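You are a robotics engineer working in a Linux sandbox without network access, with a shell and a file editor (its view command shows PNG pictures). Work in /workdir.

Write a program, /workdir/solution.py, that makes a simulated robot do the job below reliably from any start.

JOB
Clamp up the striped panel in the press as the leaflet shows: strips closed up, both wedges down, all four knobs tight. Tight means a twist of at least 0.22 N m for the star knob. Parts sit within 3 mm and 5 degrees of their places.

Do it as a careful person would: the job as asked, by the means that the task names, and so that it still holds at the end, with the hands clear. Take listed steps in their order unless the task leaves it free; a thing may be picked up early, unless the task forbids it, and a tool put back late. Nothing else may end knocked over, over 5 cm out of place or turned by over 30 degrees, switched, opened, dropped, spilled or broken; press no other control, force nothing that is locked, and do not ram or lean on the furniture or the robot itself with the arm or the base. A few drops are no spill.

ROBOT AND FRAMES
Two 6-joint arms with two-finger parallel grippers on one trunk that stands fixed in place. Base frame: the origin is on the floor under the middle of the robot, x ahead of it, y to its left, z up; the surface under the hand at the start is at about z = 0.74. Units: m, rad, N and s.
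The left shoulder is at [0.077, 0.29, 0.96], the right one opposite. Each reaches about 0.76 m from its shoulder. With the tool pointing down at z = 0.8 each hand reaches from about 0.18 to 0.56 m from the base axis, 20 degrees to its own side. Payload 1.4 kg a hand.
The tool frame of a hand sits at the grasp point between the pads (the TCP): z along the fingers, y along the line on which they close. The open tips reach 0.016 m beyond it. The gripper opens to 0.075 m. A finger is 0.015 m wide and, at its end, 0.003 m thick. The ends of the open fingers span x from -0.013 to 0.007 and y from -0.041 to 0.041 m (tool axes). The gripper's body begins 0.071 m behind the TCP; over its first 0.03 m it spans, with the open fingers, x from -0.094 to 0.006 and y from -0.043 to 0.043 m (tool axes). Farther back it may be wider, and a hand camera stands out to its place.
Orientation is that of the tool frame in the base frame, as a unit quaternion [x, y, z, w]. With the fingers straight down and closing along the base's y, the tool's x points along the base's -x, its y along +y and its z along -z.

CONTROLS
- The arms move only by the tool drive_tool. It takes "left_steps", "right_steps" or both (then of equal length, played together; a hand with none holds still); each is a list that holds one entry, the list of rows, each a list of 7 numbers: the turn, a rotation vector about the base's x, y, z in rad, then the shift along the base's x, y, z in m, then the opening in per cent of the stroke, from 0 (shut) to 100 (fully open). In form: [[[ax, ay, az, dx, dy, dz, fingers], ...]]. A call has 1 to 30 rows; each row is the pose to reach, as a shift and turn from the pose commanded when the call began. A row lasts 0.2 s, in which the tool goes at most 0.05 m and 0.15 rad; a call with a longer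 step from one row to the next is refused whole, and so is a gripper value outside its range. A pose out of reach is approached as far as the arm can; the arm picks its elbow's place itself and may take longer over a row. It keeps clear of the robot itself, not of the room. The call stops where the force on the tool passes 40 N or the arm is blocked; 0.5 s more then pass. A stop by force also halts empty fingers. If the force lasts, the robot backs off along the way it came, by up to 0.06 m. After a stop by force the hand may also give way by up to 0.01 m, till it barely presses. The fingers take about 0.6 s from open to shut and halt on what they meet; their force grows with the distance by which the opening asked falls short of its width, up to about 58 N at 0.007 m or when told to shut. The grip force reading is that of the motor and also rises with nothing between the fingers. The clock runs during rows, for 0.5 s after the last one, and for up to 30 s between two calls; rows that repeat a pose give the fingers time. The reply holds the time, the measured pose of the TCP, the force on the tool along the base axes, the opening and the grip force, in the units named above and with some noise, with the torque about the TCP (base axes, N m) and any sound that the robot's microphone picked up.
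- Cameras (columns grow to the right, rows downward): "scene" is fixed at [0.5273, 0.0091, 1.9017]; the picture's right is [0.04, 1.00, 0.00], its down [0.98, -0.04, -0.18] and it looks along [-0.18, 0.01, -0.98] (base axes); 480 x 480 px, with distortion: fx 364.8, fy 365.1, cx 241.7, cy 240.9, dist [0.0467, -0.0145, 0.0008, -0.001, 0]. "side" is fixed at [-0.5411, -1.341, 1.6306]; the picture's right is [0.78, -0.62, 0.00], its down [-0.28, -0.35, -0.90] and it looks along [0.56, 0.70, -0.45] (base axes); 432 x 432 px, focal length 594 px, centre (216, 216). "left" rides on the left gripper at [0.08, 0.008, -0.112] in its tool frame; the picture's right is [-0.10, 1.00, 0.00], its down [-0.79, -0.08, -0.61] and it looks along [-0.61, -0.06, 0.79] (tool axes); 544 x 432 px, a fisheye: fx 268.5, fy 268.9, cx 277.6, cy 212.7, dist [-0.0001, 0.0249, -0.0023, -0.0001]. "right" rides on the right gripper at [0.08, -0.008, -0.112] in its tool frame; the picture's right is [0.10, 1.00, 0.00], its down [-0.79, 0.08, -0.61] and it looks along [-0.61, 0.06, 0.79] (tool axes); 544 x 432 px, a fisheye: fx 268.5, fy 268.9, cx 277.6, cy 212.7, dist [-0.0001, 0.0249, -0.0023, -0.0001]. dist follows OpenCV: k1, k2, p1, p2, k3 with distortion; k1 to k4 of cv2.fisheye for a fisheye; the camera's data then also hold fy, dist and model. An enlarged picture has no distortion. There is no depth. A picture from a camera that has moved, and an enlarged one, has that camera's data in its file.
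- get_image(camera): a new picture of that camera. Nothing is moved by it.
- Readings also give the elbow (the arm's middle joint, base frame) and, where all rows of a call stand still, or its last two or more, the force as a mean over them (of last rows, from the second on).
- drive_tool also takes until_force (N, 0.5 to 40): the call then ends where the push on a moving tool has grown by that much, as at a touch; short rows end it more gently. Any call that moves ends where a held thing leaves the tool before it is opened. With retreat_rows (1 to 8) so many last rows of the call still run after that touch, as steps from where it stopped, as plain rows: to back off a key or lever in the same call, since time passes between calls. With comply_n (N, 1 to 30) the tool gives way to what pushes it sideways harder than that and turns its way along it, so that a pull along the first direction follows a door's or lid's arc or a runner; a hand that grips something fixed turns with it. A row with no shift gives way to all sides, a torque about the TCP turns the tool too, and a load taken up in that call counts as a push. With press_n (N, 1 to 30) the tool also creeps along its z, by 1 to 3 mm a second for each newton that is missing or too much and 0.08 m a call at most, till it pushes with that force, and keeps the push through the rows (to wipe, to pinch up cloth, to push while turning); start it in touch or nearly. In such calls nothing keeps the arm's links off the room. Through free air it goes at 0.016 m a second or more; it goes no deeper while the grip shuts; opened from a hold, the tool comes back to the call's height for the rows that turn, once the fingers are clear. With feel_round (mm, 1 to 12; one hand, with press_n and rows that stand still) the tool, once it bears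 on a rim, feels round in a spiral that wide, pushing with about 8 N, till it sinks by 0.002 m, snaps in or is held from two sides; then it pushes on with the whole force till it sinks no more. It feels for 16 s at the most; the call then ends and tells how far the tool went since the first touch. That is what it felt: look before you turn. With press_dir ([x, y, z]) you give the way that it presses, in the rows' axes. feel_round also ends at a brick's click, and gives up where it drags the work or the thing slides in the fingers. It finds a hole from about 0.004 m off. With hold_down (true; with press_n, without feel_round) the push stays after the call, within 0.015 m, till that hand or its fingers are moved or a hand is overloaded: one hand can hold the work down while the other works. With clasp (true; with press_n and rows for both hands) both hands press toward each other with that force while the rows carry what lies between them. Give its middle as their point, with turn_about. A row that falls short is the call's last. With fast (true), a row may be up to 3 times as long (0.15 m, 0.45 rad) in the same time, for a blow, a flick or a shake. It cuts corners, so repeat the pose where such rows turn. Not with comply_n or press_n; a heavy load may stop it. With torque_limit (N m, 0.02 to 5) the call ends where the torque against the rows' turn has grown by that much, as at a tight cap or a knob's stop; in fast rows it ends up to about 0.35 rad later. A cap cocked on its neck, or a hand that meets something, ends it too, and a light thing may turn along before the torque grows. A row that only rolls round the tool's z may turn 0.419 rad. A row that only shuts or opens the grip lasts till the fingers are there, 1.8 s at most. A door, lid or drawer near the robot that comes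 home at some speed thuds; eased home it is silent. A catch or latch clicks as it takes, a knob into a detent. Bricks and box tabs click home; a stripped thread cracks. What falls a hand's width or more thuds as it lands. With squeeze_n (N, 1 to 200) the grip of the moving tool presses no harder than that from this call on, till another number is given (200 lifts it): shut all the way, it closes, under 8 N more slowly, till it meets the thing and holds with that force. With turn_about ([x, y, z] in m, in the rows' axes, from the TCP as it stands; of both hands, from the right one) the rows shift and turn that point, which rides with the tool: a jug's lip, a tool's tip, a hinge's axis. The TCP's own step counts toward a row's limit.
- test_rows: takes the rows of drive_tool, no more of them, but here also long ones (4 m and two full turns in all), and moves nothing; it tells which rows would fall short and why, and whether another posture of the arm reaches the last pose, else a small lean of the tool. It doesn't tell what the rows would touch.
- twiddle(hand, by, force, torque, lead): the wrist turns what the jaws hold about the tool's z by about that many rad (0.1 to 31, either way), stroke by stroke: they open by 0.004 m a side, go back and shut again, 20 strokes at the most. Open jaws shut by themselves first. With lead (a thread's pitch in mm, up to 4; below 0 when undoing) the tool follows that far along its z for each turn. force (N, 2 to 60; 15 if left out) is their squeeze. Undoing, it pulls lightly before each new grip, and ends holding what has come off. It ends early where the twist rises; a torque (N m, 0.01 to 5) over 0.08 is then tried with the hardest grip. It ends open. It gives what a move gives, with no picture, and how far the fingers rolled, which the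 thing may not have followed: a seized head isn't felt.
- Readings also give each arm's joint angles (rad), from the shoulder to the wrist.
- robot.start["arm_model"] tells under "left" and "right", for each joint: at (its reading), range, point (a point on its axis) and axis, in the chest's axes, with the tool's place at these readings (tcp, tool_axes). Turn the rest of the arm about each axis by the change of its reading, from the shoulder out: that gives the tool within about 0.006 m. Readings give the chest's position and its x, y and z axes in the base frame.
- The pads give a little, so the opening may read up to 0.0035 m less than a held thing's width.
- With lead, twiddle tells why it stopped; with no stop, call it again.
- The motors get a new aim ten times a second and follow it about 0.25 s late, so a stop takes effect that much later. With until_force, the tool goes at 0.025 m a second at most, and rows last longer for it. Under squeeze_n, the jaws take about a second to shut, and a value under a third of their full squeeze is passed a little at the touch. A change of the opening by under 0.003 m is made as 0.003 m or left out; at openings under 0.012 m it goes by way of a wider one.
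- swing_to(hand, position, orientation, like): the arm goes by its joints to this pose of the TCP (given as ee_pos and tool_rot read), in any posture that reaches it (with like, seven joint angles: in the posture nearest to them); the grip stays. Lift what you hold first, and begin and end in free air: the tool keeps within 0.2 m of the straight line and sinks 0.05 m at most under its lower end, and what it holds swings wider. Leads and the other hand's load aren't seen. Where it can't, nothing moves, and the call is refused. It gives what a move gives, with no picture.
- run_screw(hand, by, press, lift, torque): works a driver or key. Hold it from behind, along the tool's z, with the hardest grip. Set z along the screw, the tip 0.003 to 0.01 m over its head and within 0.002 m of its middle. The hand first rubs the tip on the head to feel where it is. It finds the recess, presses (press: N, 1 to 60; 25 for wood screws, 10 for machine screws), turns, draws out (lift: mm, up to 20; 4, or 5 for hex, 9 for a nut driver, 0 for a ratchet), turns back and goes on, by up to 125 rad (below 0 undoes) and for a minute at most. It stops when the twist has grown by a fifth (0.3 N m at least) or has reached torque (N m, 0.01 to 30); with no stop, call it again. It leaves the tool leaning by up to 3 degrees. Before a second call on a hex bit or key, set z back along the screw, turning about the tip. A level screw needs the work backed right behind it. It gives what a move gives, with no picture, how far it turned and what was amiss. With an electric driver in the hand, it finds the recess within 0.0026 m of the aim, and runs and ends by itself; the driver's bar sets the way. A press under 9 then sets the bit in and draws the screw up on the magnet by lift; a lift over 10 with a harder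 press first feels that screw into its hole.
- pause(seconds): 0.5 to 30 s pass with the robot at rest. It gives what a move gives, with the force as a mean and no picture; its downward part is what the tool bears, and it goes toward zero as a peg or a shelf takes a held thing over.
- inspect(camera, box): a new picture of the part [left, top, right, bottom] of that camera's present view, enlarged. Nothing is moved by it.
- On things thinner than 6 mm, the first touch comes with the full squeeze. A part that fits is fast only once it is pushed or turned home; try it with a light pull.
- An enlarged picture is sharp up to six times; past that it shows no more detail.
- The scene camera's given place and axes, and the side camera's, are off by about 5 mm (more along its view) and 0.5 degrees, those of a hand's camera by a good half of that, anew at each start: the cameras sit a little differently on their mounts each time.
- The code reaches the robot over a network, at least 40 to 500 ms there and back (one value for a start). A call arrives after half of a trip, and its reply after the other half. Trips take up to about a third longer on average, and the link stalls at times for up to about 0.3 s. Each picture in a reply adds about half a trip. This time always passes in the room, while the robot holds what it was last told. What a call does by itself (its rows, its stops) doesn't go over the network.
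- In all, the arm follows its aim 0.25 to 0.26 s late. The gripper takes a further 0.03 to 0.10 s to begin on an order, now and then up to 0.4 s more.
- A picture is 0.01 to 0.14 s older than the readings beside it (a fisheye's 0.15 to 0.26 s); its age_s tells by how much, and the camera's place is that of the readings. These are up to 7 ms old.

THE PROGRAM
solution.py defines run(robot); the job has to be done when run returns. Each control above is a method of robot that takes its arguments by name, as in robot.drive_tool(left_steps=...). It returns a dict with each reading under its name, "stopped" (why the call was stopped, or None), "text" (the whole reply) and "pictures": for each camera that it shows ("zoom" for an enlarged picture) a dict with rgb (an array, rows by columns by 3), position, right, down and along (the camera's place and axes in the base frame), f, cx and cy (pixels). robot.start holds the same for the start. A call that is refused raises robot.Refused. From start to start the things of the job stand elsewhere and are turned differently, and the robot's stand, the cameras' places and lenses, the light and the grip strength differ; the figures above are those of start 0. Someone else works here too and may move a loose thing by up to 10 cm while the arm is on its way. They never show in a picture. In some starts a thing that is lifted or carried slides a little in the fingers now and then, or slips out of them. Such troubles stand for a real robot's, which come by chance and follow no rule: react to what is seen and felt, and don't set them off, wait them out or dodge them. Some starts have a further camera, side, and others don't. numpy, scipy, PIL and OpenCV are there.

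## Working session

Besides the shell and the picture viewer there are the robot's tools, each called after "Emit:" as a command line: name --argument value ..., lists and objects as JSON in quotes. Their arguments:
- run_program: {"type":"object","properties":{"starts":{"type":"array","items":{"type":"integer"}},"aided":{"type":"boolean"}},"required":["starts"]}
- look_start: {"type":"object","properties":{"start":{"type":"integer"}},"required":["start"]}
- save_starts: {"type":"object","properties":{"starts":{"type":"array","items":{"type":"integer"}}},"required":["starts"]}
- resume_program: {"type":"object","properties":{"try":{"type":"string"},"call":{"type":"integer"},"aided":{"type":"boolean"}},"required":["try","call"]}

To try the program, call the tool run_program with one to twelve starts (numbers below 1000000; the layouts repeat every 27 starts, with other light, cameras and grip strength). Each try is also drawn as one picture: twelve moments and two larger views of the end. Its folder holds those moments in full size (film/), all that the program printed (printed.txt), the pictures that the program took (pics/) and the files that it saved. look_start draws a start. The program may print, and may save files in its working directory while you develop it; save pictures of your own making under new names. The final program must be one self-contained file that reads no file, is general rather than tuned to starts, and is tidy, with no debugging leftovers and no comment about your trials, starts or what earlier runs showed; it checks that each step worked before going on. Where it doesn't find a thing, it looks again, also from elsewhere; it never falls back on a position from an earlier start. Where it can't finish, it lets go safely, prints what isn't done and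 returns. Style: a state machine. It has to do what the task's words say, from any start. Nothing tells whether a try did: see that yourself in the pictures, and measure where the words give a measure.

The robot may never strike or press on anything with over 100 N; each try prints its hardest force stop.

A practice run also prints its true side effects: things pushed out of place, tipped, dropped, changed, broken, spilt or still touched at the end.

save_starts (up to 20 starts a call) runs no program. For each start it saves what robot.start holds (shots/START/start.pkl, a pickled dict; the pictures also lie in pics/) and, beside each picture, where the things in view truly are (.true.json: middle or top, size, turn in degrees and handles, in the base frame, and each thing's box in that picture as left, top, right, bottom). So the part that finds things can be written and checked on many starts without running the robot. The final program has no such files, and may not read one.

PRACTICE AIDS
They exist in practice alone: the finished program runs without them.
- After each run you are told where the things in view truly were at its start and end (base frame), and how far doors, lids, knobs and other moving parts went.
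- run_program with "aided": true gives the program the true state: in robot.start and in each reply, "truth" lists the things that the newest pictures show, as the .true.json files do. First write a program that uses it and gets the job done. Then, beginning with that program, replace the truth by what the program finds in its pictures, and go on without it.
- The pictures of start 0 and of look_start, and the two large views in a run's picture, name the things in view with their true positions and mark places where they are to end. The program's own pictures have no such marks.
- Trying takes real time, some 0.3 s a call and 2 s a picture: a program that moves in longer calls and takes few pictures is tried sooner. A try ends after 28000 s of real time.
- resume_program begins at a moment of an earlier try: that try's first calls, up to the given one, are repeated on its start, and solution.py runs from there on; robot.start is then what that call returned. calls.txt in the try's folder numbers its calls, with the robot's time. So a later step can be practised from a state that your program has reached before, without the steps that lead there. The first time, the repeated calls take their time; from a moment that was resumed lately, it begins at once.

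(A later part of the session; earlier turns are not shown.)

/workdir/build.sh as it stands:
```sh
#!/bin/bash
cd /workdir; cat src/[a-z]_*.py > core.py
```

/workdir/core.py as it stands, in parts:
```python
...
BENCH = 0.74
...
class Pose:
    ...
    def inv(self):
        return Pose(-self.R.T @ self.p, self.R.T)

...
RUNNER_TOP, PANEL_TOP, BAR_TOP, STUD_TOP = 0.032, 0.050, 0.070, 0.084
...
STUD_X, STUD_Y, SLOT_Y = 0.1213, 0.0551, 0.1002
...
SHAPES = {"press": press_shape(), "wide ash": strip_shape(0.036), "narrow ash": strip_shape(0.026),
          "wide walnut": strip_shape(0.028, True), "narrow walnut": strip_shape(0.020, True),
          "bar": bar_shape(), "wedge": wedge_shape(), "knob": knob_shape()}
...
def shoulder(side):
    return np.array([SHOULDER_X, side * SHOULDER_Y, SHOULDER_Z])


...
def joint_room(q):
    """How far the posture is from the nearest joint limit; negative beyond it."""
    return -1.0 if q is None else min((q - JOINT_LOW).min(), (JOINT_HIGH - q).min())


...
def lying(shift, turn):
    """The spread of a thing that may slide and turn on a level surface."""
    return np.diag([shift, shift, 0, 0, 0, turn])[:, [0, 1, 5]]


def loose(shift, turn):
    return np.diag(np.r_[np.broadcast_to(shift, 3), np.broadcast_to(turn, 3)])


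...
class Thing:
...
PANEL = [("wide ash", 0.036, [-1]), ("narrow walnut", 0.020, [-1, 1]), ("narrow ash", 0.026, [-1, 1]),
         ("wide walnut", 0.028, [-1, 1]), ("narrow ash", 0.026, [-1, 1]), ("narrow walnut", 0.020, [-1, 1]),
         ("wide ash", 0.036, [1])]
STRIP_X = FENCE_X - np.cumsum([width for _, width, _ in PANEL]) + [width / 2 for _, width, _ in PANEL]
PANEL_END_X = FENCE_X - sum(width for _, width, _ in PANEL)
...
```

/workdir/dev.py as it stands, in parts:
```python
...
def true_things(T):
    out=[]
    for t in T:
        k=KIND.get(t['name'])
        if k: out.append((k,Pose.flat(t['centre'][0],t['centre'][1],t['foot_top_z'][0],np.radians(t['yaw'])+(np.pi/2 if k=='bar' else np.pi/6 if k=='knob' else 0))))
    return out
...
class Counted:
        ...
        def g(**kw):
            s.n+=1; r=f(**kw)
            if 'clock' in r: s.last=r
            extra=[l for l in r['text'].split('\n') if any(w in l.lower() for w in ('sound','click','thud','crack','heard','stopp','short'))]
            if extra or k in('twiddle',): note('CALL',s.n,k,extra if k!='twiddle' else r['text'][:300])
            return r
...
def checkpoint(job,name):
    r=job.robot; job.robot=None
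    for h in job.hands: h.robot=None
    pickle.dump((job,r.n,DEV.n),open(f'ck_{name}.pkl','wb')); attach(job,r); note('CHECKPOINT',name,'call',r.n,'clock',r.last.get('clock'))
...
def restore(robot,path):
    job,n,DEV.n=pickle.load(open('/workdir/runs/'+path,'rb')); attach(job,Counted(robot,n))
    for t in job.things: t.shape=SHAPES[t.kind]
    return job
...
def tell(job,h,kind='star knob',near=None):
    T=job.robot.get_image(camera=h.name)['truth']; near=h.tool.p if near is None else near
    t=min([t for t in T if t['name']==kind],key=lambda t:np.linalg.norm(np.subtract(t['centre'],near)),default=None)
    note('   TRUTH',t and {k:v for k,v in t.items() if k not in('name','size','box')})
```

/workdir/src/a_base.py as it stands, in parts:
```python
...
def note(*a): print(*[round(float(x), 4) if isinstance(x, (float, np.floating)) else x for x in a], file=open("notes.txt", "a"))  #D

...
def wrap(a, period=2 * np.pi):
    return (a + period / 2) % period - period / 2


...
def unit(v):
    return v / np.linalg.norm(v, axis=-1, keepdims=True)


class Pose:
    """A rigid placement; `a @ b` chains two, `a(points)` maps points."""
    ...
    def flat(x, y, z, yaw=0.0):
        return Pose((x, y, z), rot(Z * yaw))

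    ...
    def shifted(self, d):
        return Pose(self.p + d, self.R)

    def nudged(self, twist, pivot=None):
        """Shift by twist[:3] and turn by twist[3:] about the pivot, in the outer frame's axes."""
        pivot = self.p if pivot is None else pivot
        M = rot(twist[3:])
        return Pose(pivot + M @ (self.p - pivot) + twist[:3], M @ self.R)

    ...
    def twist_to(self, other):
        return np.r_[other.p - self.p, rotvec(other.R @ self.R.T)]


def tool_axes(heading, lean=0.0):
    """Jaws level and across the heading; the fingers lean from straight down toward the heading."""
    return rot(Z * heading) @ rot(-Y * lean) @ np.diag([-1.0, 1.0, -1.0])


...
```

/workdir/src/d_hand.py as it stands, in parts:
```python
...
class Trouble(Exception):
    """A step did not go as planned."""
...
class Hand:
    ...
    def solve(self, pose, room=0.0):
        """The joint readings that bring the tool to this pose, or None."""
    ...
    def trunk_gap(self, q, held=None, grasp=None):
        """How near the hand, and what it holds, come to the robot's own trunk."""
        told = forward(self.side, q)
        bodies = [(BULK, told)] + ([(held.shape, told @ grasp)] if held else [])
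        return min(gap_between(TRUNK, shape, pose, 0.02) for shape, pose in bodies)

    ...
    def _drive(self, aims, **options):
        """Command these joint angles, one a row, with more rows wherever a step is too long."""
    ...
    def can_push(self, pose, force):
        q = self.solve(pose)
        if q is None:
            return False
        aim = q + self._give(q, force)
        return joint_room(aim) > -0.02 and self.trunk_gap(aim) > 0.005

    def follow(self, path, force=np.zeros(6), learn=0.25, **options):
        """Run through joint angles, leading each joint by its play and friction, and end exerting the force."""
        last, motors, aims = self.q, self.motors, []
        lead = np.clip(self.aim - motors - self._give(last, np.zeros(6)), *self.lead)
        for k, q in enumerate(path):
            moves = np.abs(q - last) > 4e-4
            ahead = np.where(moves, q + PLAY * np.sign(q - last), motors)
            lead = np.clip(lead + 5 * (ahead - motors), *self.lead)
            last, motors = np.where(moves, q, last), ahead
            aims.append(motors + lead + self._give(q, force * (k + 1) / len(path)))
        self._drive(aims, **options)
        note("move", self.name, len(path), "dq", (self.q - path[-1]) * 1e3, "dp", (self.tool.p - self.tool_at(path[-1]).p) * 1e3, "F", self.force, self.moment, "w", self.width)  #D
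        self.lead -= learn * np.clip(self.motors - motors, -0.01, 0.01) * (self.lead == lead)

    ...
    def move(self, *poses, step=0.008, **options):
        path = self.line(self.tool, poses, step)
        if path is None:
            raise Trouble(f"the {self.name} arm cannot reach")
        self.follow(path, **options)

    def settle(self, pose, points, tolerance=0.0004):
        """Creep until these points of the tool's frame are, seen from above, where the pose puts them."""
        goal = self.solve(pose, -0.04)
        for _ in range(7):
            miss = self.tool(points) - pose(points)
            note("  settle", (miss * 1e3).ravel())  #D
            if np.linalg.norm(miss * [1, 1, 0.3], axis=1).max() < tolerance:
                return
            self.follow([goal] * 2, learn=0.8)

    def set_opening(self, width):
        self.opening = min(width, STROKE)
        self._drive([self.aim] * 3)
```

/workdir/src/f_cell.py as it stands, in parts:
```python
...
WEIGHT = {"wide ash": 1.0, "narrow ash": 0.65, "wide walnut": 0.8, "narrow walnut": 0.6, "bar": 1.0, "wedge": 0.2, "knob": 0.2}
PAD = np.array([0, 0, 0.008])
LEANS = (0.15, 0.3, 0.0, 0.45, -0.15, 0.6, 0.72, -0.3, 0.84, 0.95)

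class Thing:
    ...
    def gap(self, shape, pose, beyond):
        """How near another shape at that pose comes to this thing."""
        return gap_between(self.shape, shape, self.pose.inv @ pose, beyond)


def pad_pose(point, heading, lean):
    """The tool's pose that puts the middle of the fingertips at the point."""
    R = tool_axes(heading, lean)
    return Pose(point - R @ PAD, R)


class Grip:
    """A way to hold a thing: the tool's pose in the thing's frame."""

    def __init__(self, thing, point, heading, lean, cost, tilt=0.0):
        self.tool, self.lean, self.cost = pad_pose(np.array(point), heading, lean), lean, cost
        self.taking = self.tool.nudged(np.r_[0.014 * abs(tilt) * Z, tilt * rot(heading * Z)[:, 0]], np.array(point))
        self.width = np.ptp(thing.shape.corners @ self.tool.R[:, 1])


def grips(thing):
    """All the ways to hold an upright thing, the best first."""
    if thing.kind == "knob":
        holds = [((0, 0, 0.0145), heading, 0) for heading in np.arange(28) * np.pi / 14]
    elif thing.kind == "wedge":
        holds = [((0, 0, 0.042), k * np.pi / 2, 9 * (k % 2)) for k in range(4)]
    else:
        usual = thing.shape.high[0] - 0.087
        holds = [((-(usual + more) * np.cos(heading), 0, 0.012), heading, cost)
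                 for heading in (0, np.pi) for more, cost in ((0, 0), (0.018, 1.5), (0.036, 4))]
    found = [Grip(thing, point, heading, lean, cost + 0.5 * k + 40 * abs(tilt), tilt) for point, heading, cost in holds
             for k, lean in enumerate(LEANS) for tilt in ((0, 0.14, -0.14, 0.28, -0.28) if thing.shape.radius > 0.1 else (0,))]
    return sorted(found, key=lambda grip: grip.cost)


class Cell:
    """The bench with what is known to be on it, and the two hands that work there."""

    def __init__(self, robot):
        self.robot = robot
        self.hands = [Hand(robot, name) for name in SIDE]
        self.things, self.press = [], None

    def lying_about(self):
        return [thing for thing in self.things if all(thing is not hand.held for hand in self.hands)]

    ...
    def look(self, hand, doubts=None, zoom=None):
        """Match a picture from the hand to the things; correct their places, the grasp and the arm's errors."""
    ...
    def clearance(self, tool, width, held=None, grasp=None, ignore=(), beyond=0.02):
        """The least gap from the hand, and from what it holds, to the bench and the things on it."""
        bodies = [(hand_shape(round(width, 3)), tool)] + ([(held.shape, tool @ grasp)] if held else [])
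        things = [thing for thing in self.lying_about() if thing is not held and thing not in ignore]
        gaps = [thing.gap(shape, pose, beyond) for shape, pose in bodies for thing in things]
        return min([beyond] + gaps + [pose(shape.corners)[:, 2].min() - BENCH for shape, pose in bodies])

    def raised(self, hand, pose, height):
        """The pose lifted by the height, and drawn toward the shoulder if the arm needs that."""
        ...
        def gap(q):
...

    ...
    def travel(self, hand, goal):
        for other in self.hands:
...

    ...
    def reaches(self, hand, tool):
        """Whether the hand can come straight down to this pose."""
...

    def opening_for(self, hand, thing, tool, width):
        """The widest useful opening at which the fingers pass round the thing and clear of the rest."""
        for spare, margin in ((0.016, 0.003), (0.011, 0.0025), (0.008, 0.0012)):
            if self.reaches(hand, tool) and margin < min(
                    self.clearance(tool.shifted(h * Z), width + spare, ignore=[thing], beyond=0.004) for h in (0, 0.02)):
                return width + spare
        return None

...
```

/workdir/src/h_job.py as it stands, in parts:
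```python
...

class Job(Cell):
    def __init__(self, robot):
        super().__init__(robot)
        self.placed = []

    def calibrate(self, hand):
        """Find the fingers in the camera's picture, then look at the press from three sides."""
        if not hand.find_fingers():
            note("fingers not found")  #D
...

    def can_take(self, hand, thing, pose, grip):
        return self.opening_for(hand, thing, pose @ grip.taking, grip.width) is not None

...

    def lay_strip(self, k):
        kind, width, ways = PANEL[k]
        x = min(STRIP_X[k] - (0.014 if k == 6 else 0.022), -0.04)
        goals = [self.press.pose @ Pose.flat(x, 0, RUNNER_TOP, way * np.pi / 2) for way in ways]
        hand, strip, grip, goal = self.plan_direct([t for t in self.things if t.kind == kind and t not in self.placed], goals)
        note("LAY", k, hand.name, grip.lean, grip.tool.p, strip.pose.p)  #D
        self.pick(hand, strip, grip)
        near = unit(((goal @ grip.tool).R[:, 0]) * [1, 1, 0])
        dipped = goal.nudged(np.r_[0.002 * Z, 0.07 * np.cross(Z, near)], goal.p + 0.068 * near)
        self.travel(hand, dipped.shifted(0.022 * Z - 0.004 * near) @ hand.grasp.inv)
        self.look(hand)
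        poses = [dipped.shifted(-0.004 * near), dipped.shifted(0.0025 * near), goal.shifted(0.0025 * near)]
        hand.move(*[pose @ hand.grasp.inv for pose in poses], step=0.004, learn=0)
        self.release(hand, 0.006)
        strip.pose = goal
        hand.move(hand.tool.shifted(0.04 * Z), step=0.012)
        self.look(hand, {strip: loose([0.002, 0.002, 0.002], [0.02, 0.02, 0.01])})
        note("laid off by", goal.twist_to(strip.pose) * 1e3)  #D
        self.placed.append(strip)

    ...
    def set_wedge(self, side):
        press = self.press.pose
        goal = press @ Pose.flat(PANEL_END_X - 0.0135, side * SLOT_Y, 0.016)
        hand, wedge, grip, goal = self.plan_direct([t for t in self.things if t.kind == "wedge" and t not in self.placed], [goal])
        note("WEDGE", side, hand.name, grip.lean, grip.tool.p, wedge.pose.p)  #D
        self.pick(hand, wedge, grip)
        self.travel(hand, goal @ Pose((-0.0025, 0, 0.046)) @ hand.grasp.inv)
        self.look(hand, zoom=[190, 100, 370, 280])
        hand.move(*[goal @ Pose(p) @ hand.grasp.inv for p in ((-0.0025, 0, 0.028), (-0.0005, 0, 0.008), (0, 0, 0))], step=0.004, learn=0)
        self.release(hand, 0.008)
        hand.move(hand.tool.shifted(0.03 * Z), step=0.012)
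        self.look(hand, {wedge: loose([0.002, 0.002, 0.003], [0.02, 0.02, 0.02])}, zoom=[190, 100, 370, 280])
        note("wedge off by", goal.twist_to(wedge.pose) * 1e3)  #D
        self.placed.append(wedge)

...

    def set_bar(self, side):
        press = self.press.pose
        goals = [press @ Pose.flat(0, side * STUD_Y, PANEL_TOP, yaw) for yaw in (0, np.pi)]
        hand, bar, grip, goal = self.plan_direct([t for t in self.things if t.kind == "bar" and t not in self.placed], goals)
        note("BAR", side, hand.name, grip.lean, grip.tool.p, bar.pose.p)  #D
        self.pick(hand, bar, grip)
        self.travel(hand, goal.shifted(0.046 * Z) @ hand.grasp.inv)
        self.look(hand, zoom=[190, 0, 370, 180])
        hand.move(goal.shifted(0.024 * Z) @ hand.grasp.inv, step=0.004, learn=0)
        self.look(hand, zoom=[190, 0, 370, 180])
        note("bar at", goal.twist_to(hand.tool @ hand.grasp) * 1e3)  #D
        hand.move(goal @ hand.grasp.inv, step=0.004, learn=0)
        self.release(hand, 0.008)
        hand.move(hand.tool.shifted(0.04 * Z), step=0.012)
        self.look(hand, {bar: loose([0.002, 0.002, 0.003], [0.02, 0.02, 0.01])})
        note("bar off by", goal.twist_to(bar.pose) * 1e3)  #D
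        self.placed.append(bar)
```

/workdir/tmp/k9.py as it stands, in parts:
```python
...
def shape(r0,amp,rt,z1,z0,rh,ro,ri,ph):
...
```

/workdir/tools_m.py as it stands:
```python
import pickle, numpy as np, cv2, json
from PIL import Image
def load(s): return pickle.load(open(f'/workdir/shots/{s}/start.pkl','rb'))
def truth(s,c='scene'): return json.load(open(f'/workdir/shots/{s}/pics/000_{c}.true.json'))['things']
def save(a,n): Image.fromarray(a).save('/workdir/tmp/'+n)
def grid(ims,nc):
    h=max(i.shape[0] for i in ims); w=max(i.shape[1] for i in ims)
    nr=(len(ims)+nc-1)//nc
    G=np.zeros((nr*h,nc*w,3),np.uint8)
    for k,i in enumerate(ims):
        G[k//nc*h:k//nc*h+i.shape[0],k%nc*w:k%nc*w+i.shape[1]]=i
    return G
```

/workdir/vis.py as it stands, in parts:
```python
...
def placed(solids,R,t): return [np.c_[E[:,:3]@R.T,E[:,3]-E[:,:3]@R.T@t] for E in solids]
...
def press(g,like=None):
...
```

View /workdir/tmp/a.png

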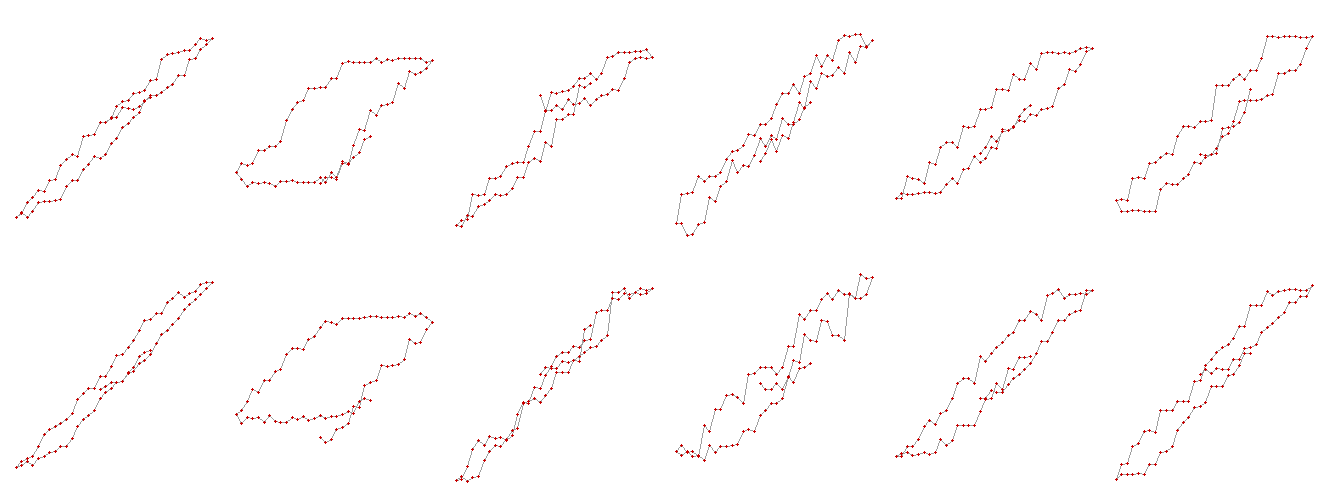

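```bash
cd /workdir; python - <<'EOF'
s=open('src/d_hand.py').read()
a=s.index('    def settle(self'); b=s.index('    def set_opening(self')
s=s[:a]+s[b:]
s=s.replace("self._drive([self.aim] * 3)","self._drive([self.aim])")
open('src/d_hand.py','w').write(s)

s=open('src/f_cell.py').read()
a=s.index('class Grip:'); b=s.index('class Cell:')
s=s[:a]+'''class Grip:
    """A way to hold an upright thing: the tool's poses in its frame, one for each turn that leaves the thing alike."""

    def __init__(self, kind, point, heading, lean, cost):
        turns = LIKENESS.get(kind, 2)
        self.tools = [Pose.flat(0, 0, 0, 2 * np.pi * k / turns) @ pad_pose(np.array(point), heading, lean) for k in range(turns)]
        self.lean, self.cost = lean, cost + 0.5 * LEANS.index(lean)
        self.width = KNOB_WIDTH if kind == "knob" else np.ptp(SHAPES[kind].corners @ self.tools[0].R[:, 1])


def all_grips(kind):
    if kind == "knob":
        holds = [((0, 0, 0.0145), 0, 0)]
    elif kind == "wedge":
        holds = [((0, 0, 0.042), k * np.pi / 2, 9 * (k % 2)) for k in range(4)]
    else:
        usual = SHAPES[kind].high[0] - 0.087
        holds = [((-(usual + more) * np.cos(heading), 0, 0.012), heading, cost)
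                 for heading in (0, np.pi)[:3 - LIKENESS.get(kind, 2)] for more, cost in ((0, 0), (0.018, 1.5), (0.036, 4))]
    return sorted((Grip(kind, point, heading, lean, cost) for point, heading, cost in holds for lean in LEANS), key=lambda g: g.cost)


GRIPS = {kind: all_grips(kind) for kind in WEIGHT}


class Hold:
    """A grip as a hand can apply it at one place: the tool's pose on the thing, and the one it comes in with."""

    def __init__(self, hand, grip, tool, taking, opening, cost):
        self.hand, self.grip, self.tool, self.taking, self.opening, self.cost = hand, grip, tool, taking, opening, cost


'''+s[b:]
s=s.replace('''LEANS = (0.15, 0.3, 0.0, 0.45, -0.15, 0.6, 0.72, -0.3, 0.84, 0.95)''','''LEANS = (0.15, 0.3, 0.0, 0.45, -0.15, 0.6, 0.72, -0.3, 0.84, 0.93)
LIKENESS = {"knob": 24, "wedge": 1, "wide ash": 1}
KNOB_WIDTH = 0.035''')
a=s.index('    def opening_for(self'); 
s=s[:a]+'''    def find_hold(self, hand, thing, pose, grip, taking):
        """The handiest way for the hand to take the thing at that pose with this grip, or to leave it there."""
        spares = ((0.016, 0.003), (0.011, 0.0025), (0.008, 0.0012)) if taking else ((0.007, 0.002),)
        for tilt in (0, 0.14, -0.14, 0.28, -0.28) if taking and thing.shape.radius > 0.1 else (0,):
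            tilted = [tool.nudged(np.r_[0.014 * abs(tilt) * Z, tilt * np.cross(tool.R[:, 1], Z)], tool(PAD)) for tool in grip.tools]
            rooms = [joint_room(hand.solve(pose @ tool)) for tool in tilted]
            for k in np.argsort(rooms)[::-1]:
                tool = pose @ tilted[k]
                if rooms[k] > 0.02 and self.reaches(hand, tool):
                    for spare, margin in spares:
                        if all(self.clearance(tool.shifted(h * Z), grip.width + spare, ignore=[thing], beyond=0.004) > margin for h in (0, 0.02)):
                            cost = 40 * abs(tilt) + 12 * max(0.3 - rooms[k], 0) + 500 * (spares[0][0] - spare)
                            return Hold(hand, grip, grip.tools[k], tilted[k], grip.width + spare, cost)
        return None

    def plan(self, things, goal):
        """The next carry (thing, hold, place, hold there) toward the goal: straight to it, or to a spot for a new grip."""
        kind = things[0].kind
        ends = [end for hand in self.hands for grip in GRIPS[kind] if (end := self.find_hold(hand, things[0], goal, grip, False))]

        def best(thing, pose, ends):
            """The cheapest (cost, hold, end) that takes the thing at the pose with the hand and grip of one of the ends."""
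            found = (np.inf, None, None)
            for end in sorted(ends, key=lambda end: end.cost + end.grip.cost):
                if end.cost + end.grip.cost < found[0] and (hold := self.find_hold(end.hand, thing, pose, end.grip, True)):
                    found = min(found, (end.cost + end.grip.cost + hold.cost, hold, end), key=lambda e: e[0])
            return found

        (cost, hold, end), thing = min(((best(thing, thing.pose, ends), thing) for thing in things), key=lambda e: e[0][0])
        if hold:
            return thing, hold, goal, end
        options = []
        for thing in things:
            holds = [hold for hand in self.hands for grip in GRIPS[kind] if (hold := self.find_hold(hand, thing, thing.pose, grip, True))]
            holds.sort(key=lambda hold: hold.cost + hold.grip.cost)
            found = 0
            for spot in self.free_spots(thing) if holds else ():
                first = next(((hold, end) for hold in holds[:12] if (end := self.find_hold(hold.hand, thing, spot, hold.grip, False))), None)
                onward = best(thing, spot, ends)[0] if first else np.inf
                if onward < np.inf:
                    hold, end = first
                    cost = hold.cost + hold.grip.cost + end.cost + 2 * onward + 10 * np.linalg.norm(spot.p - thing.pose.p)
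                    options.append((cost, len(options), thing, hold, spot, end))
                    if (found := found + 1) == 8:
                        break
        if not options:
            raise Trouble(f"no way to bring a {kind} to its place")
        return min(options)[2:]

    def free_spots(self, thing):
        """Places on the bench with room round them, the nearest first."""
        others = [other for other in self.lying_about() if other is not thing]
        origin = self.press.pose.p
        places = [np.array([x, y, BENCH]) for x in np.arange(0.27, 0.58, 0.05) for y in np.arange(-0.45, 0.46, 0.05)]
        for place in sorted(places, key=lambda place: np.linalg.norm(place - thing.pose.p) + 0.7 * np.linalg.norm(place - origin)):
            for yaw in np.arange(0, 2 * np.pi / LIKENESS.get(thing.kind, 2) - 0.01, np.pi / 4):
                spot = Pose.flat(*place, yaw)
                corners = spot(thing.shape.corners)
                if (np.all((corners[:, :2] - origin[:2] > BENCH_AREA[0]) & (corners[:, :2] - origin[:2] < BENCH_AREA[1]))
                        and corners[:, 0].min() > 0.2 and all(other.gap(thing.shape, spot, 0.025) >= 0.025 for other in others)):
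                    yield spot

    def pick(self, thing, hold):
        """Look at the thing from just above, take it, and see that it is held."""
        hand = hold.hand
        hand.opening = hold.opening
        self.travel(hand, (thing.pose @ hold.taking).shifted(0.035 * Z))
        seen = self.look(hand, {thing: lying(0.003, 0.002 / thing.shape.radius)})
        if seen[thing].agree < 0.5:
            raise Trouble(f"the {thing.kind} is not where it was")
        tool = thing.pose @ hold.taking
        hand.move(tool.shifted(0.018 * Z), tool)
        hand.set_opening(0)
        note("gripped", thing.kind, hand.width, hold.grip.width, "off", tool.inv(hand.tool.p) * 1e3)  #D
        if abs(hand.width - hold.grip.width + 0.002) > 0.005:
            raise Trouble(f"the fingers missed the {thing.kind}")
        grasp = hand.tool.inv @ thing.pose
        hand.held, hand.grasp = thing, Pose(grasp.p * [1, 0, 1] + hold.tool.inv.p * Y, hold.tool.inv.R)

    def release(self, hand, spare=0.010):
        hand.held.pose = hand.tool @ hand.grasp
        hand.held = None
        hand.set_opening(hand.width + spare)

    def fetch(self, things, goal):
        """Take one of the things so that it can go to the goal; gives the hand and the thing's pose there."""
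        for _ in range(4):
            thing, hold, place, end = self.plan(things, goal)
            note("FETCH", thing.kind, hold.hand.name, "lean", hold.grip.lean, "cost", hold.cost, end.cost, thing.pose.p, "direct" if place is goal else (place.p, place.yaw))  #D
            self.pick(thing, hold)
            hand, there = hold.hand, place @ end.tool @ hold.tool.inv
            if place is goal:
                return hand, there
            self.travel(hand, there.shifted(0.012 * Z) @ hand.grasp.inv)
            self.look(hand)
            hand.move(there.shifted(-0.001 * Z) @ hand.grasp.inv, step=0.004, learn=0)
            self.release(hand)
            thing.pose = Pose.flat(*thing.pose.p[:2], BENCH, thing.pose.yaw)
            hand.move(hand.tool.shifted(0.035 * Z), step=0.012)
            things = [thing]
        raise Trouble(f"the {things[0].kind} does not get to its place")
'''
s=s.replace("KNOB_WIDTH = 0.035","KNOB_WIDTH = 0.035\nBENCH_AREA = np.array([[-0.22, -0.56], [0.44, 0.49]])")
open('src/f_cell.py','w').write(s)

s=open('src/h_job.py').read()
a=s.index('    def can_take(self'); b=s.index('    def lay_strip(self')
s=s[:a]+'''    def spare(self, kind):
        return [thing for thing in self.things if thing.kind == kind and thing not in self.placed]

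'''+s[b:]
a=s.index('        goals = [self.press.pose @ Pose.flat(x, 0, RUNNER_TOP'); b=s.index('        near = unit(')
s=s[:a]+'''        hand, goal = self.fetch(self.spare(kind), self.press.pose @ Pose.flat(x, 0, RUNNER_TOP, ways[0] * np.pi / 2))
        strip = hand.held
'''+s[b:]
s=s.replace("unit(((goal @ grip.tool).R[:, 0])","unit(((goal @ hand.grasp.inv).R[:, 0])")
a=s.index('        hand, wedge, grip, goal = self.plan_direct'); b=s.index('        self.travel(hand, goal @ Pose((-0.0025')
s=s[:a]+'''        hand, goal = self.fetch(self.spare("wedge"), goal)
        wedge = hand.held
'''+s[b:]
a=s.index('    def set_bar(self')
s=s[:a]+'''    def slip_over_studs(self, hand, on_top, holes, depth):
        """Lower the held thing's holes over the studs; rub a hole that stays up round its stud until it drops on."""
        self.travel(hand, on_top.shifted(0.012 * Z) @ hand.grasp.inv)
        self.look(hand, zoom=CLOSE)
        down = on_top.shifted(-depth * Z)
        hand.move(on_top.shifted(0.002 * Z) @ hand.grasp.inv, down @ hand.grasp.inv, step=0.003, learn=0)
        for radius in (0.0015, 0.0025, 0.0025, 0.0035, 0.0035, 0.0045):
            self.look(hand, zoom=CLOSE)
            sunk = (on_top(holes) - (hand.tool @ hand.grasp)(holes))
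            note("  sunk", (sunk * 1e3).ravel())  #D
            if sunk[:, 2].min() > 0.0042:
                return
            stuck = sunk[:, 2] < max(sunk[:, 2].min() + 0.003, 0.003)
            poses = []
            for a in np.arange(1, 17) * np.pi / 4:
                sways = radius * np.sin(a) * stuck * (a < 12)
                yaw = (sways[-1] - sways[0]) / (2 * STUD_X)
                poses.append(down @ Pose.flat(radius * np.cos(a) * (a < 12), sways.mean(), 0, yaw) @ hand.grasp.inv)
            hand.move(*poses, learn=0)
        raise Trouble(f"the {hand.held.kind} does not go over the stud")

    def set_bar(self, side):
        hand, goal = self.fetch(self.spare("bar"), self.press.pose @ Pose.flat(0, side * STUD_Y, PANEL_TOP))
        bar = hand.held
        self.slip_over_studs(hand, goal.shifted((STUD_TOP - PANEL_TOP) * Z), np.outer([-1, 1], STUD_X * X), 0.011)
        hand.move(goal.shifted(-0.001 * Z) @ hand.grasp.inv, step=0.004, learn=0)
        self.release(hand, 0.008)
        bar.pose = goal
        hand.move(hand.tool.shifted(0.04 * Z), step=0.012)
        self.look(hand, {bar: loose([0.001, 0.001, 0.003], [0.02, 0.02, 0.005])})
        note("bar off by", goal.twist_to(bar.pose) * 1e3)  #D
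        self.placed.append(bar)

    def start_knob(self, stud):
        hand, goal = self.fetch(self.spare("knob"), self.press.pose @ Pose(stud + THREAD_START * Z))
        knob = hand.held
        self.slip_over_studs(hand, goal.shifted((STUD_TOP - THREAD_START) * Z), np.zeros((1, 3)), 0.009)
        tool = goal @ hand.grasp.inv
        path = self.arc(hand, tool, goal.p, np.arange(0, -1.3, -0.1))
        hand.follow(path, force=np.r_[-2 * Z, 0, 0, 0], learn=0)
        hand.follow([hand.q], learn=0)
        self.release(hand, 0.012)
        knob.pose = Pose.flat(*goal.p, knob.pose.yaw)
        hand.move(self.raised(hand, hand.tool, 0.03), step=0.012)
        self.measure_knob(hand, knob)
        self.placed.append(knob)
        return knob

    def measure_knob(self, hand, knob):
        self.look(hand, {knob: np.diag([0, 0, 0.002, 0, 0, 0.3])[:, [2, 5]]}, zoom=CLOSE)
        height = knob.pose.p[2] - BENCH - BAR_TOP
        note("knob height", height * 1e3)  #D
        return height

    def arc(self, hand, tool, axis, angles):
        """Joint angles that turn the tool about the upright through the point, for as long as that is possible."""
        path = []
        for angle in angles:
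            pose = tool.nudged(np.r_[0, 0, 0, angle * Z], axis)
            q = hand.solve(pose)
            knobs = [thing for thing in self.things if np.linalg.norm((thing.pose.p - axis)[:2]) < 0.01]
            if q is None or hand.trunk_gap(q) < 0.006 or self.clearance(pose, KNOB_WIDTH + 0.012, ignore=knobs, beyond=0.004) < 0.002:
                break
            path.append(q)
        return path

    def spin_knob(self, knob, turns):
        """Run a loose knob down with a fingertip that circles on its top."""
        top = knob.pose((0, 0, 0.022))

        def touch(heading, lean, a, drop=0.0):
            return Pose(top + [0.011 * np.cos(a), -0.011 * np.sin(a), -drop], tool_axes(heading, lean)) @ Pose(-FINGERTIP)

        force = np.r_[-6 * Z, 0, 0, 0]
        options = [(min(joint_room(hand.solve(touch(heading, lean, a))) for a in np.arange(4) * np.pi / 2), hand, heading, lean)
                   for hand in self.hands for lean in (0.15, 0.45, 0.72, 0.85, 0.95, 1.05)
                   for heading in np.arctan2(*(top - shoulder(hand.side))[1::-1]) + np.array([0, -0.3, 0.3])]
        hand, heading, lean = next(option[1:] for option in sorted(options, key=lambda o: -min(o[0], 0.35) + 0.05 * o[1].parked + 0.1 * o[3])
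                                   if option[0] > 0 and option[1].can_push(touch(*option[2:], np.pi), force)
                                   and self.clearance(touch(*option[2:], np.pi, 0.008), 0.0, ignore=[knob]) > 0.002)
        note("SPIN", hand.name, heading, lean, turns)  #D
        hand.opening = 0.0
        self.travel(hand, touch(heading, lean, np.pi, -0.01))
        hand.move(touch(heading, lean, np.pi), step=0.004, learn=0)
        hand.follow([hand.solve(touch(heading, lean, np.pi))] * 2, force=force, learn=0)
        angles = np.linspace(0, 2 * np.pi * turns, int(12 * turns) + 2)
        hand.follow([hand.solve(touch(heading, lean, np.pi + a, a * PITCH / (2 * np.pi)), -0.04) for a in angles], force=force, ramp=1, learn=0)
        hand.move(self.raised(hand, hand.tool, 0.02), step=0.012)
        hand.set_opening(0.05)
        knob.pose = knob.pose.shifted(-turns * PITCH * Z)
        return self.measure_knob(hand, knob)
'''
s=s.replace('''class Job(Cell):''','''THREAD_START, PITCH = 0.0772, 0.00125
CLOSE = [190, 90, 370, 270]
FINGERTIP = np.array([0.004, 0, 0.0148])


class Job(Cell):''').replace("PANEL)\n\n\nTHREAD","PANEL)\nTHREAD").replace("zoom=[190, 100, 370, 280]","zoom=CLOSE")
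open('src/h_job.py','w').write(s)
s=open('src/d_hand.py').read()
s=s.replace("force=np.zeros(6), learn=0.25, **options):","force=np.zeros(6), ramp=None, learn=0.25, **options):")
s=s.replace("force * (k + 1) / len(path)","force * min((k + 1) / (ramp or len(path)), 1)")
open('src/d_hand.py','w').write(s)
EOF
grep -n "lead = np.clip(self.aim" src/d_hand.py; ./build.sh; cat > solution.py <<'EOF'
import sys; sys.path.insert(0,'/workdir')
from dev import *
def run(robot):
    job=restore(robot,'018_start2/ck_w1.pkl')
    T=job.robot.get_image(camera='scene')['truth']
    for t in job.spare('knob'):
        for k,p in true_things(T):
            if k=='knob' and np.linalg.norm(p.p-t.pose.p)<.01: t.pose=p
    for s in (-1,1): job.set_bar(s)
    checkpoint(job,'bars')
    for e in (1,-1):
        k=job.start_knob(np.array([e*STUD_X,-STUD_Y,0])); tell(job,job.hands[1],near=k.pose.p)
        checkpoint(job,f'k{e}')
        job.spin_knob(k,(k.pose.p[2]-BENCH-BAR_TOP-.0007)/PITCH); tell(job,job.hands[1],near=k.pose.p)
    checkpoint(job,'spun')
EOF
```

```text
196:        lead = np.clip(self.aim - motors - self._give(last, np.zeros(6)), *self.lead)
```

```bash
cd /workdir; cat > tmp/f2.py <<'EOF'
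import sys,re; sys.path.insert(0,'/workdir')
from dev import *
class Fake:
    start=load(0); Refused=Exception
pp=pickle.load(open('/workdir/tmp/presspos.pkl','rb'))
def world(s):
    job=Job(Fake()); p=pp[s]; P=Pose.flat(.415+.05*round((p[0]-.415)/.05),-.07+.05*round((p[1]+.07)/.05),BENCH)
    job.press=Thing('press',P); T={}
    for cam in ('scene','side','left','right'):
        try: tt=truth(s,cam)
        except Exception as e: continue
        for t in tt: T[(t['name'],tuple(t.get('centre',[])))]=t
    job.things=[job.press]+[Thing(k,p@Pose.flat(0,0,0,np.pi/2) if k=='wedge' else p) for k,p in true_things(T.values())]
    return job
def steps(job):
    P=job.press.pose
    for k,(kind,w,ways) in enumerate(PANEL):
        yield kind,P@Pose.flat(min(STRIP_X[k]-(0.014 if k==6 else .022),-.04),0,RUNNER_TOP,ways[0]*np.pi/2),P@Pose.flat(STRIP_X[k],0,RUNNER_TOP,ways[0]*np.pi/2)
    for s in (-1,1): g=P@Pose.flat(PANEL_END_X-.0135,s*SLOT_Y,.016); yield 'wedge',g,g
    for s in (-1,1): g=P@Pose.flat(0,s*STUD_Y,PANEL_TOP); yield 'bar',g,g
    for e in (1,-1):
        for s in (-1,1): g=P@Pose.flat(e*STUD_X,s*STUD_Y,THREAD_START); yield 'knob',g,g
if __name__=='__main__':
  for s in eval(sys.argv[1]):
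    job=world(s); out=[]; t0=time.time()
    for kind,goal,final in steps(job):
        things=job.spare(kind); txt=''
        try:
            for n in range(4):
                t,hold,place,end=job.plan(things,goal)
                txt+=f"{hold.hand.name[0]}{hold.grip.lean:.1f}"[0]+f"{hold.grip.lean*10:.0f}"+(f"({hold.cost:.0f},{end.cost:.0f})" if max(hold.cost,end.cost)>3.5 else '')
                if place is goal: break
                t.pose=place; things=[t]; txt+='>'
        except Trouble as e: txt+='FAIL'; t=things[0]
        t.pose=final; job.placed.append(t); out.append(txt)
    print(s,' '.join(out[:7]),'|',' '.join(out[7:9]),'|',' '.join(out[9:11]),'|',' '.join(out[11:]),f'{time.time()-t0:.0f}s',flush=True)
EOF
cd tmp; (timeout 550 python f2.py "range(0,27,2)" > f2a.txt 2>&1 &  timeout 550 python f2.py "range(1,27,2)" > f2b.txt 2>&1; wait); sort -n f2a.txt f2b.txt
```

```text
0 l2 l2 r2 r2 l2 l2 l2 | r4 l2>l2 | r2 r2 | r4 r7 r2 r2 2s
1 l2 l2 r2 r2 l2 l0(15,0) l2 | r3 r2>r2 | r2 r2 | r4 r7 r2 r3 3s
2 l2 l2 r2 r2 l2 l2(15,0) l2 | r2 r4 | r2 r2 | r3 r4 r2 r4 2s
3 l2 l2 r2 r2 l2 l2 l2 | r6>r2 r7>r3 | r2 r2 | r6 r8 r2 r7 2s
4 l2 r2 r2 r2 l2 l4 l2 | r0 r7>r3 | r2 r2 | r6 l4 r2 r6 2s
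5 l2 l2 r2 r2 l2 l2 l2 | r3 FAIL | r2 r2 | r4 l6 r2 r3 2s
6 l2 l2 r2 l2 l2 l2 l2 | r2 r4>r3 | r2 r2 | r6 r8 r2 r4 2s
7 l2 l2 r2 r2 l2 l2 l2 | r2 r4>r2 | r2 r2 | r3 r4 r2 r7 2s
8 l2 l2 r2 r2 l2 l0(8,0) l2 | r2>r2 r4>r2 | r2 r2 | r4 r7 r4 r4 2s
9 l2 l2 r2 r2 l2 l2 l2 | r8 r6>r2 | r2 r2 | r4 r6 r2 r7 2s
10 l0 l2 r2 r2 l2 l2 l2 | r2 r6>r4 | r2 r0>r3 | r4 r7 r2 r2 3s
11 l2 l2 l2 r3 r3 l2 l2 | r2 r7 | r2 r9 | r8 r2>l6 r8 FAIL 3s
12 l2 l2 r2 r2 l2 l2 l2 | r4 l2 | r2 r4 | r7 r9 r2 r7 2s
13 l2 l2 r2 r2 l2 l2 l2 | r3>r2 r3>r2 | r2 r2 | r3 r4 r2 r7 3s
14 l2 l2 l2 r6 l4 l2 l2 | r2 FAIL | r4 r9 | l9 r2>l7 r2 FAIL 2s
15 l2 l2 l2 r2 l2 l2 l2 | r4(4,0) r7>r6 | r2 r4 | r6 l4 r3 r7 2s
16 l9 l9 r2 r2 l9 l4 l3 | r2>r2 FAIL | r2 r3 | r7 r9 r6 r9 2s
17 l2 l2 r2 r2 l2 l2 l2 | r2 r4>r2 | r2 r2 | r4 r6 r2 r8 2s
18 l2 l2 l2 r2 l2 l2 l2 | FAIL FAIL | l2 r9 | r6 r9 r4 r6 2s
19 l3 l3 r2 r2 l3 l2 l2 | r6>r2 r4>r2 | r2 r2 | r6 r7 r2 r9 2s
20 l2 l2 r2 r2 l2 l2 l2 | r0 r7 | r2 r2 | r6 r8 r2 r3 2s
21 l2 l2 r2 r2 l2 l2 l2 | r6>r2 r6>r2 | r2 r2 | r4 r6 r2 l0 3s
22 l2 l2 r2 r2 l2 l2 l2 | r4 r7>r3 | r2 r2 | r6 r7 r2 r6 2s
23 l2 l2 r2 r2 l2 l2 l2 | r2>r2 r6>r2 | r2 r2 | r4 r6 r2 r4 2s
24 l2 l2 r2 r2 l2 l3 l2 | r6 r2>r3 | r2 r2 | r6 l7 r2 r6 2s
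25 l2 l2 r2 r2 l2 l2 l2 | r3>r2 FAIL | r2 r4 | r6 r8 r2 r6 2s
26 l2 l2 r2 r2 l2 l2 l2 | r6>r2 FAIL | r2 r4 | r7 r9 r2 r4 2s
```

```bash
cd /workdir; cat > tmp/f3.py <<'EOF'
from f2 import *
for s in (5,11,14,16,18,25,26):
    job=world(s); h=job.hands[1]
    print(s,job.press.pose.p[:2])
    for t in job.things:
        if t.kind in('wedge','knob'):
            d=t.pose.p-shoulder(-1)
            if np.hypot(*d[:2])>.56:
                holds=[(round(g.lean,2),round(g.width,3)) for g in GRIPS[t.kind] if job.find_hold(h,t,t.pose,g,True)]
                print('   ',t.kind,np.round(t.pose.p[:2],3).tolist(),'r',round(np.hypot(*d[:2]),3),'rel yaw',round(np.degrees(wrap(t.pose.yaw-np.arctan2(d[1],d[0])))),holds)
R=[]
for s in range(27):
    job=world(s)
    for t in job.things[1:]:
        R.append((round(min(np.hypot(*(t.pose.p-shoulder(k))[:2]) for k in (-1,1)),3),s,t.kind))
print(sorted(R)[-25:])
EOF
cd tmp; python f3.py
```

```text
5 [ 0.46 -0.07]
    wedge [0.782, -0.308] r 0.722 rel yaw 164 []
11 [0.52 0.08]
    knob [0.728, -0.321] r 0.668 rel yaw -17 [(0.72, 0.035), (0.84, 0.035), (0.93, 0.035)]
    knob [0.804, -0.228] r 0.747 rel yaw -91 []
14 [0.56 0.08]
    wedge [0.723, 0.005] r 0.73 rel yaw 105 []
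    knob [0.777, -0.218] r 0.722 rel yaw 153 []
16 [ 0.56 -0.07]
    wedge [0.75, -0.149] r 0.706 rel yaw -111 []
    knob [0.705, -0.594] r 0.709 rel yaw -141 [(0.93, 0.035)]
    knob [0.619, -0.553] r 0.614 rel yaw 49 [(0.6, 0.035), (0.72, 0.035), (0.84, 0.035), (0.93, 0.035)]
18 [0.46 0.08]
    wedge [0.624, 0.104] r 0.694 rel yaw -79 []
    wedge [0.738, -0.155] r 0.693 rel yaw 125 []
    knob [0.644, -0.093] r 0.62 rel yaw 92 [(0.6, 0.035), (0.72, 0.035), (0.84, 0.035), (0.93, 0.035)]
    knob [0.626, -0.155] r 0.584 rel yaw 10 [(0.45, 0.035), (0.6, 0.035), (0.72, 0.035), (0.84, 0.035), (0.93, 0.035)]
25 [ 0.52 -0.02]
    wedge [0.754, -0.339] r 0.695 rel yaw -56 []
    knob [0.661, -0.441] r 0.617 rel yaw 142 [(0.6, 0.035), (0.72, 0.035), (0.84, 0.035), (0.93, 0.035)]
26 [0.52 0.03]
    wedge [0.66, -0.317] r 0.6 rel yaw -147 [(0.6, np.float64(0.03)), (0.72, np.float64(0.03)), (0.84, np.float64(0.03)), (0.93, np.float64(0.03)), (0.84, np.float64(0.027)), (0.93, np.float64(0.027))]
    wedge [0.695, -0.075] r 0.674 rel yaw 165 [(0.84, np.float64(0.03))]
    knob [0.64, -0.458] r 0.601 rel yaw -15 [(0.45, 0.035), (0.6, 0.035), (0.72, 0.035), (0.84, 0.035), (0.93, 0.035)]
    knob [0.654, -0.253] r 0.596 rel yaw 0 [(0.45, 0.035), (0.6, 0.035), (0.72, 0.035), (0.84, 0.035)]
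[(np.float64(0.624), 4, 'knob'), (np.float64(0.632), 15, 'wedge'), (np.float64(0.635), 4, 'wedge'), (np.float64(0.635), 7, 'knob'), (np.float64(0.638), 15, 'knob'), (np.float64(0.639), 12, 'knob'), (np.float64(0.64), 3, 'knob'), (np.float64(0.642), 20, 'wedge'), (np.float64(0.647), 3, 'wedge'), (np.float64(0.653), 9, 'knob'), (np.float64(0.653), 13, 'knob'), (np.float64(0.655), 12, 'knob'), (np.float64(0.668), 11, 'knob'), (np.float64(0.671), 17, 'knob'), (np.float64(0.674), 26, 'wedge'), (np.float64(0.677), 9, 'wedge'), (np.float64(0.693), 18, 'wedge'), (np.float64(0.695), 25, 'wedge'), (np.float64(0.697), 19, 'knob'), (np.float64(0.706), 16, 'wedge'), (np.float64(0.709), 16, 'knob'), (np.float64(0.722), 5, 'wedge'), (np.float64(0.722), 14, 'knob'), (np.float64(0.726), 14, 'wedge'), (np.float64(0.747), 11, 'knob')]
```

```bash
cd /workdir; cat > tmp/f4.py <<'EOF'
from f2 import *
ims=[cv2.resize(load(s)['pictures']['scene']['rgb'][200:440,40:440],None,fx=1.6,fy=1.6,interpolation=cv2.INTER_CUBIC) for s in (11,14,16,18)]
save(grid(ims,2),'a.png')
EOF
cd tmp; python f4.py
```

```text
(no output)
```

View /workdir/tmp/a.png

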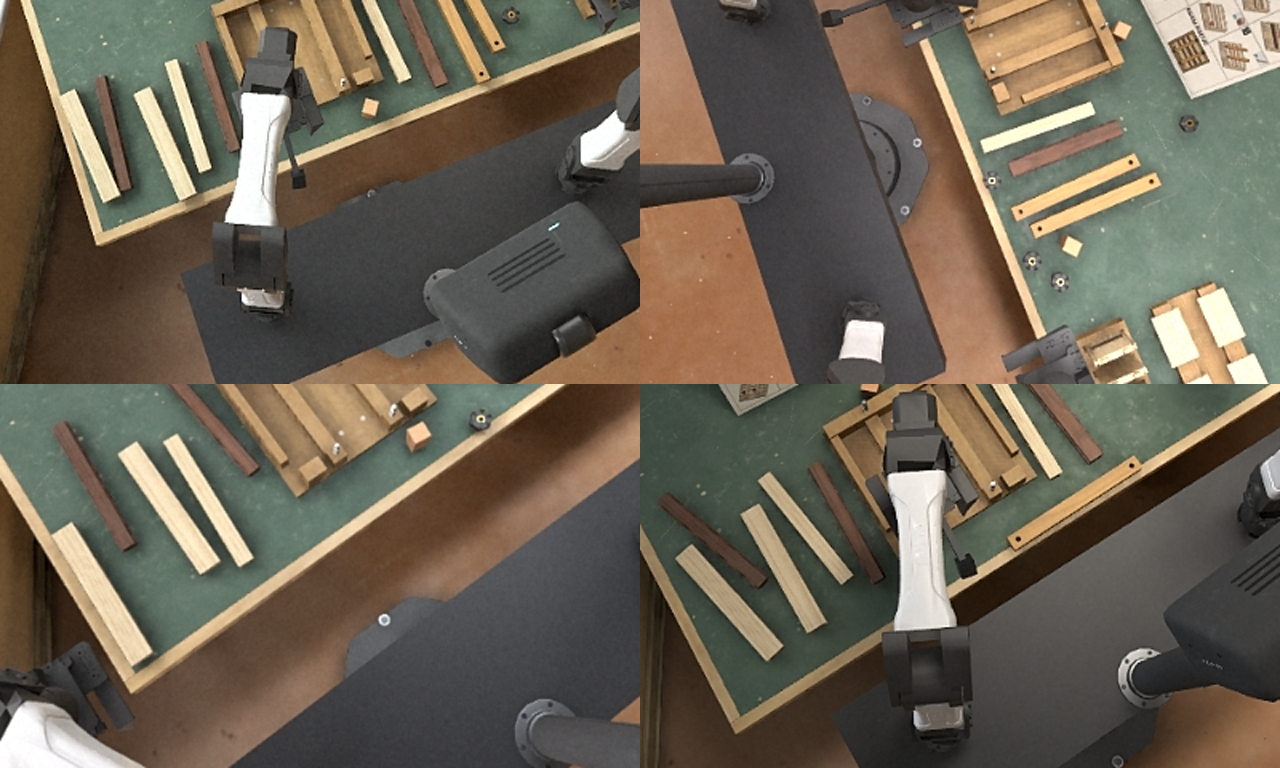

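Emit:
resume_program --try "018_start2" --call 203 --aided true

```text
start 2: the program crashed; ended at 445 s after 41 calls; force stops 0; side effects: press bar is still touched; picture: runs/023_start2/film.png
truly, at the start (base frame, m): wide ash strip middle [0.427, 0.334, 0.749], turned -7.0 degrees; narrow walnut strip middle [0.217, 0.394, 0.749], turned 92.0 degrees; narrow ash strip middle [0.351, -0.216, 0.749], turned 5.0 degrees; wide walnut strip middle [0.46, -0.285, 0.749], turned 1.0 degrees; narrow ash strip middle [0.378, 0.246, 0.749], turned -4.0 degrees; narrow walnut strip middle [0.475, 0.172, 0.749], turned -6.0 degrees; wide ash strip middle [0.468, 0.44, 0.749], turned 178.0 degrees; press wedge middle [0.556, -0.213, 0.763], turned 5.0 degrees; oak clamping bar middle [0.357, -0.341, 0.75], turned -93.0 degrees; press wedge middle [0.613, -0.387, 0.763], turned -123.0 degrees; oak clamping bar middle [0.385, -0.394, 0.75], turned -90.0 degrees; star knob middle [0.402, -0.547, 0.751], turned -29.0 degrees; star knob middle [0.367, -0.466, 0.751], turned 111.0 degrees; star knob middle [0.265, -0.526, 0.751], turned -79.0 degrees; star knob middle [0.607, -0.455, 0.751], turned 117.0 degrees
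truly, at the end (base frame, m): wide ash strip middle [0.505, -0.02, 0.781], turned -90.0 degrees; narrow walnut strip middle [0.378, -0.021, 0.781], turned -90.0 degrees; narrow ash strip middle [0.454, -0.021, 0.781], turned 90.0 degrees; wide walnut strip middle [0.427, -0.019, 0.781], turned 90.0 degrees; narrow ash strip middle [0.401, -0.019, 0.781], turned -90.0 degrees; narrow walnut strip middle [0.477, -0.021, 0.781], turned -90.0 degrees; wide ash strip middle [0.35, -0.021, 0.781], turned 90.0 degrees; press wedge middle [0.318, -0.12, 0.775], turned -90.0 degrees; oak clamping bar middle [0.415, -0.075, 0.8], turned -90.0 degrees; press wedge middle [0.318, 0.079, 0.777], turned -90.0 degrees; oak clamping bar middle [0.419, 0.038, 0.833], turned -90.0 degrees; star knob middle [0.402, -0.547, 0.751], turned -29.0 degrees; star knob middle [0.367, -0.466, 0.751], turned 111.0 degrees; star knob middle [0.265, -0.526, 0.751], turned -79.0 degrees; star knob middle [0.607, -0.455, 0.751], turned 117.0 degrees; leaflet middle [0.753, -0.049, 0.873], turned -93.0 degrees
Traceback (most recent call last):
  File "solution.py", line 9, in run
    for s in (-1,1): job.set_bar(s)
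                     ~~~~~~~~~~~^^^
  File "/workdir/core.py", line 1183, in set_bar
    self.slip_over_studs(hand, goal.shifted((STUD_TOP - PANEL_TOP) * Z), np.outer([-1, 1], STUD_X * X), 0.011)
    ~~~~~~~~~~~~~~~~~~~~^^^^^^^^^^^^^^^^^^^^^^^^^^^^^^^^^^^^^^^^^^^^^^^^^^^^^^^^^^^^^^^^^^^^^^^^^^^^^^^^^^^^^^
  File "/workdir/core.py", line 1178, in slip_over_studs
    raise Trouble(f"the {hand.held.kind} does not go over the stud")
core.Trouble: the bar does not go over the stud
```

```bash
cd /workdir; cat > nt.sh <<'EOF'
#!/bin/bash
grep -v "^  pic \|^move\|^look\|grasp change" /workdir/runs/$1*/notes.txt | cut -c1-${2:-170}
EOF
chmod +x nt.sh; ./nt.sh 023
```

```text
FETCH bar right lean 0.15 cost 0.0 0.0 [ 0.36 -0.34  0.74] direct
gripped bar 0.0257 0.026 off [ 0.57 -0.29  0.32]
  sunk [-0.5  -0.98  9.44 -0.5  -0.32 10.53]
bar off by [ 0.72 -0.35  0.18  3.21  7.63  2.16]
FETCH bar right lean 0.15 cost 0.0 0.0 [ 0.38 -0.39  0.74] direct
gripped bar 0.0257 0.026 off [1.13 0.73 0.73]
  sunk [-1.64 -0.5   0.85 -1.63  0.87  2.29]
  sunk [-2.04 -0.9   1.13 -2.04  0.56  2.14]
  sunk [-1.77 -1.    0.81 -1.77 -0.77  0.47]
  sunk [-2.22 -1.63  0.79 -2.22 -0.98  1.78]
  sunk [-3.8  -3.08  1.16 -3.8  -2.61  1.58]
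  sunk [-3.61 -3.27  1.08 -3.61 -2.97  1.95]
```

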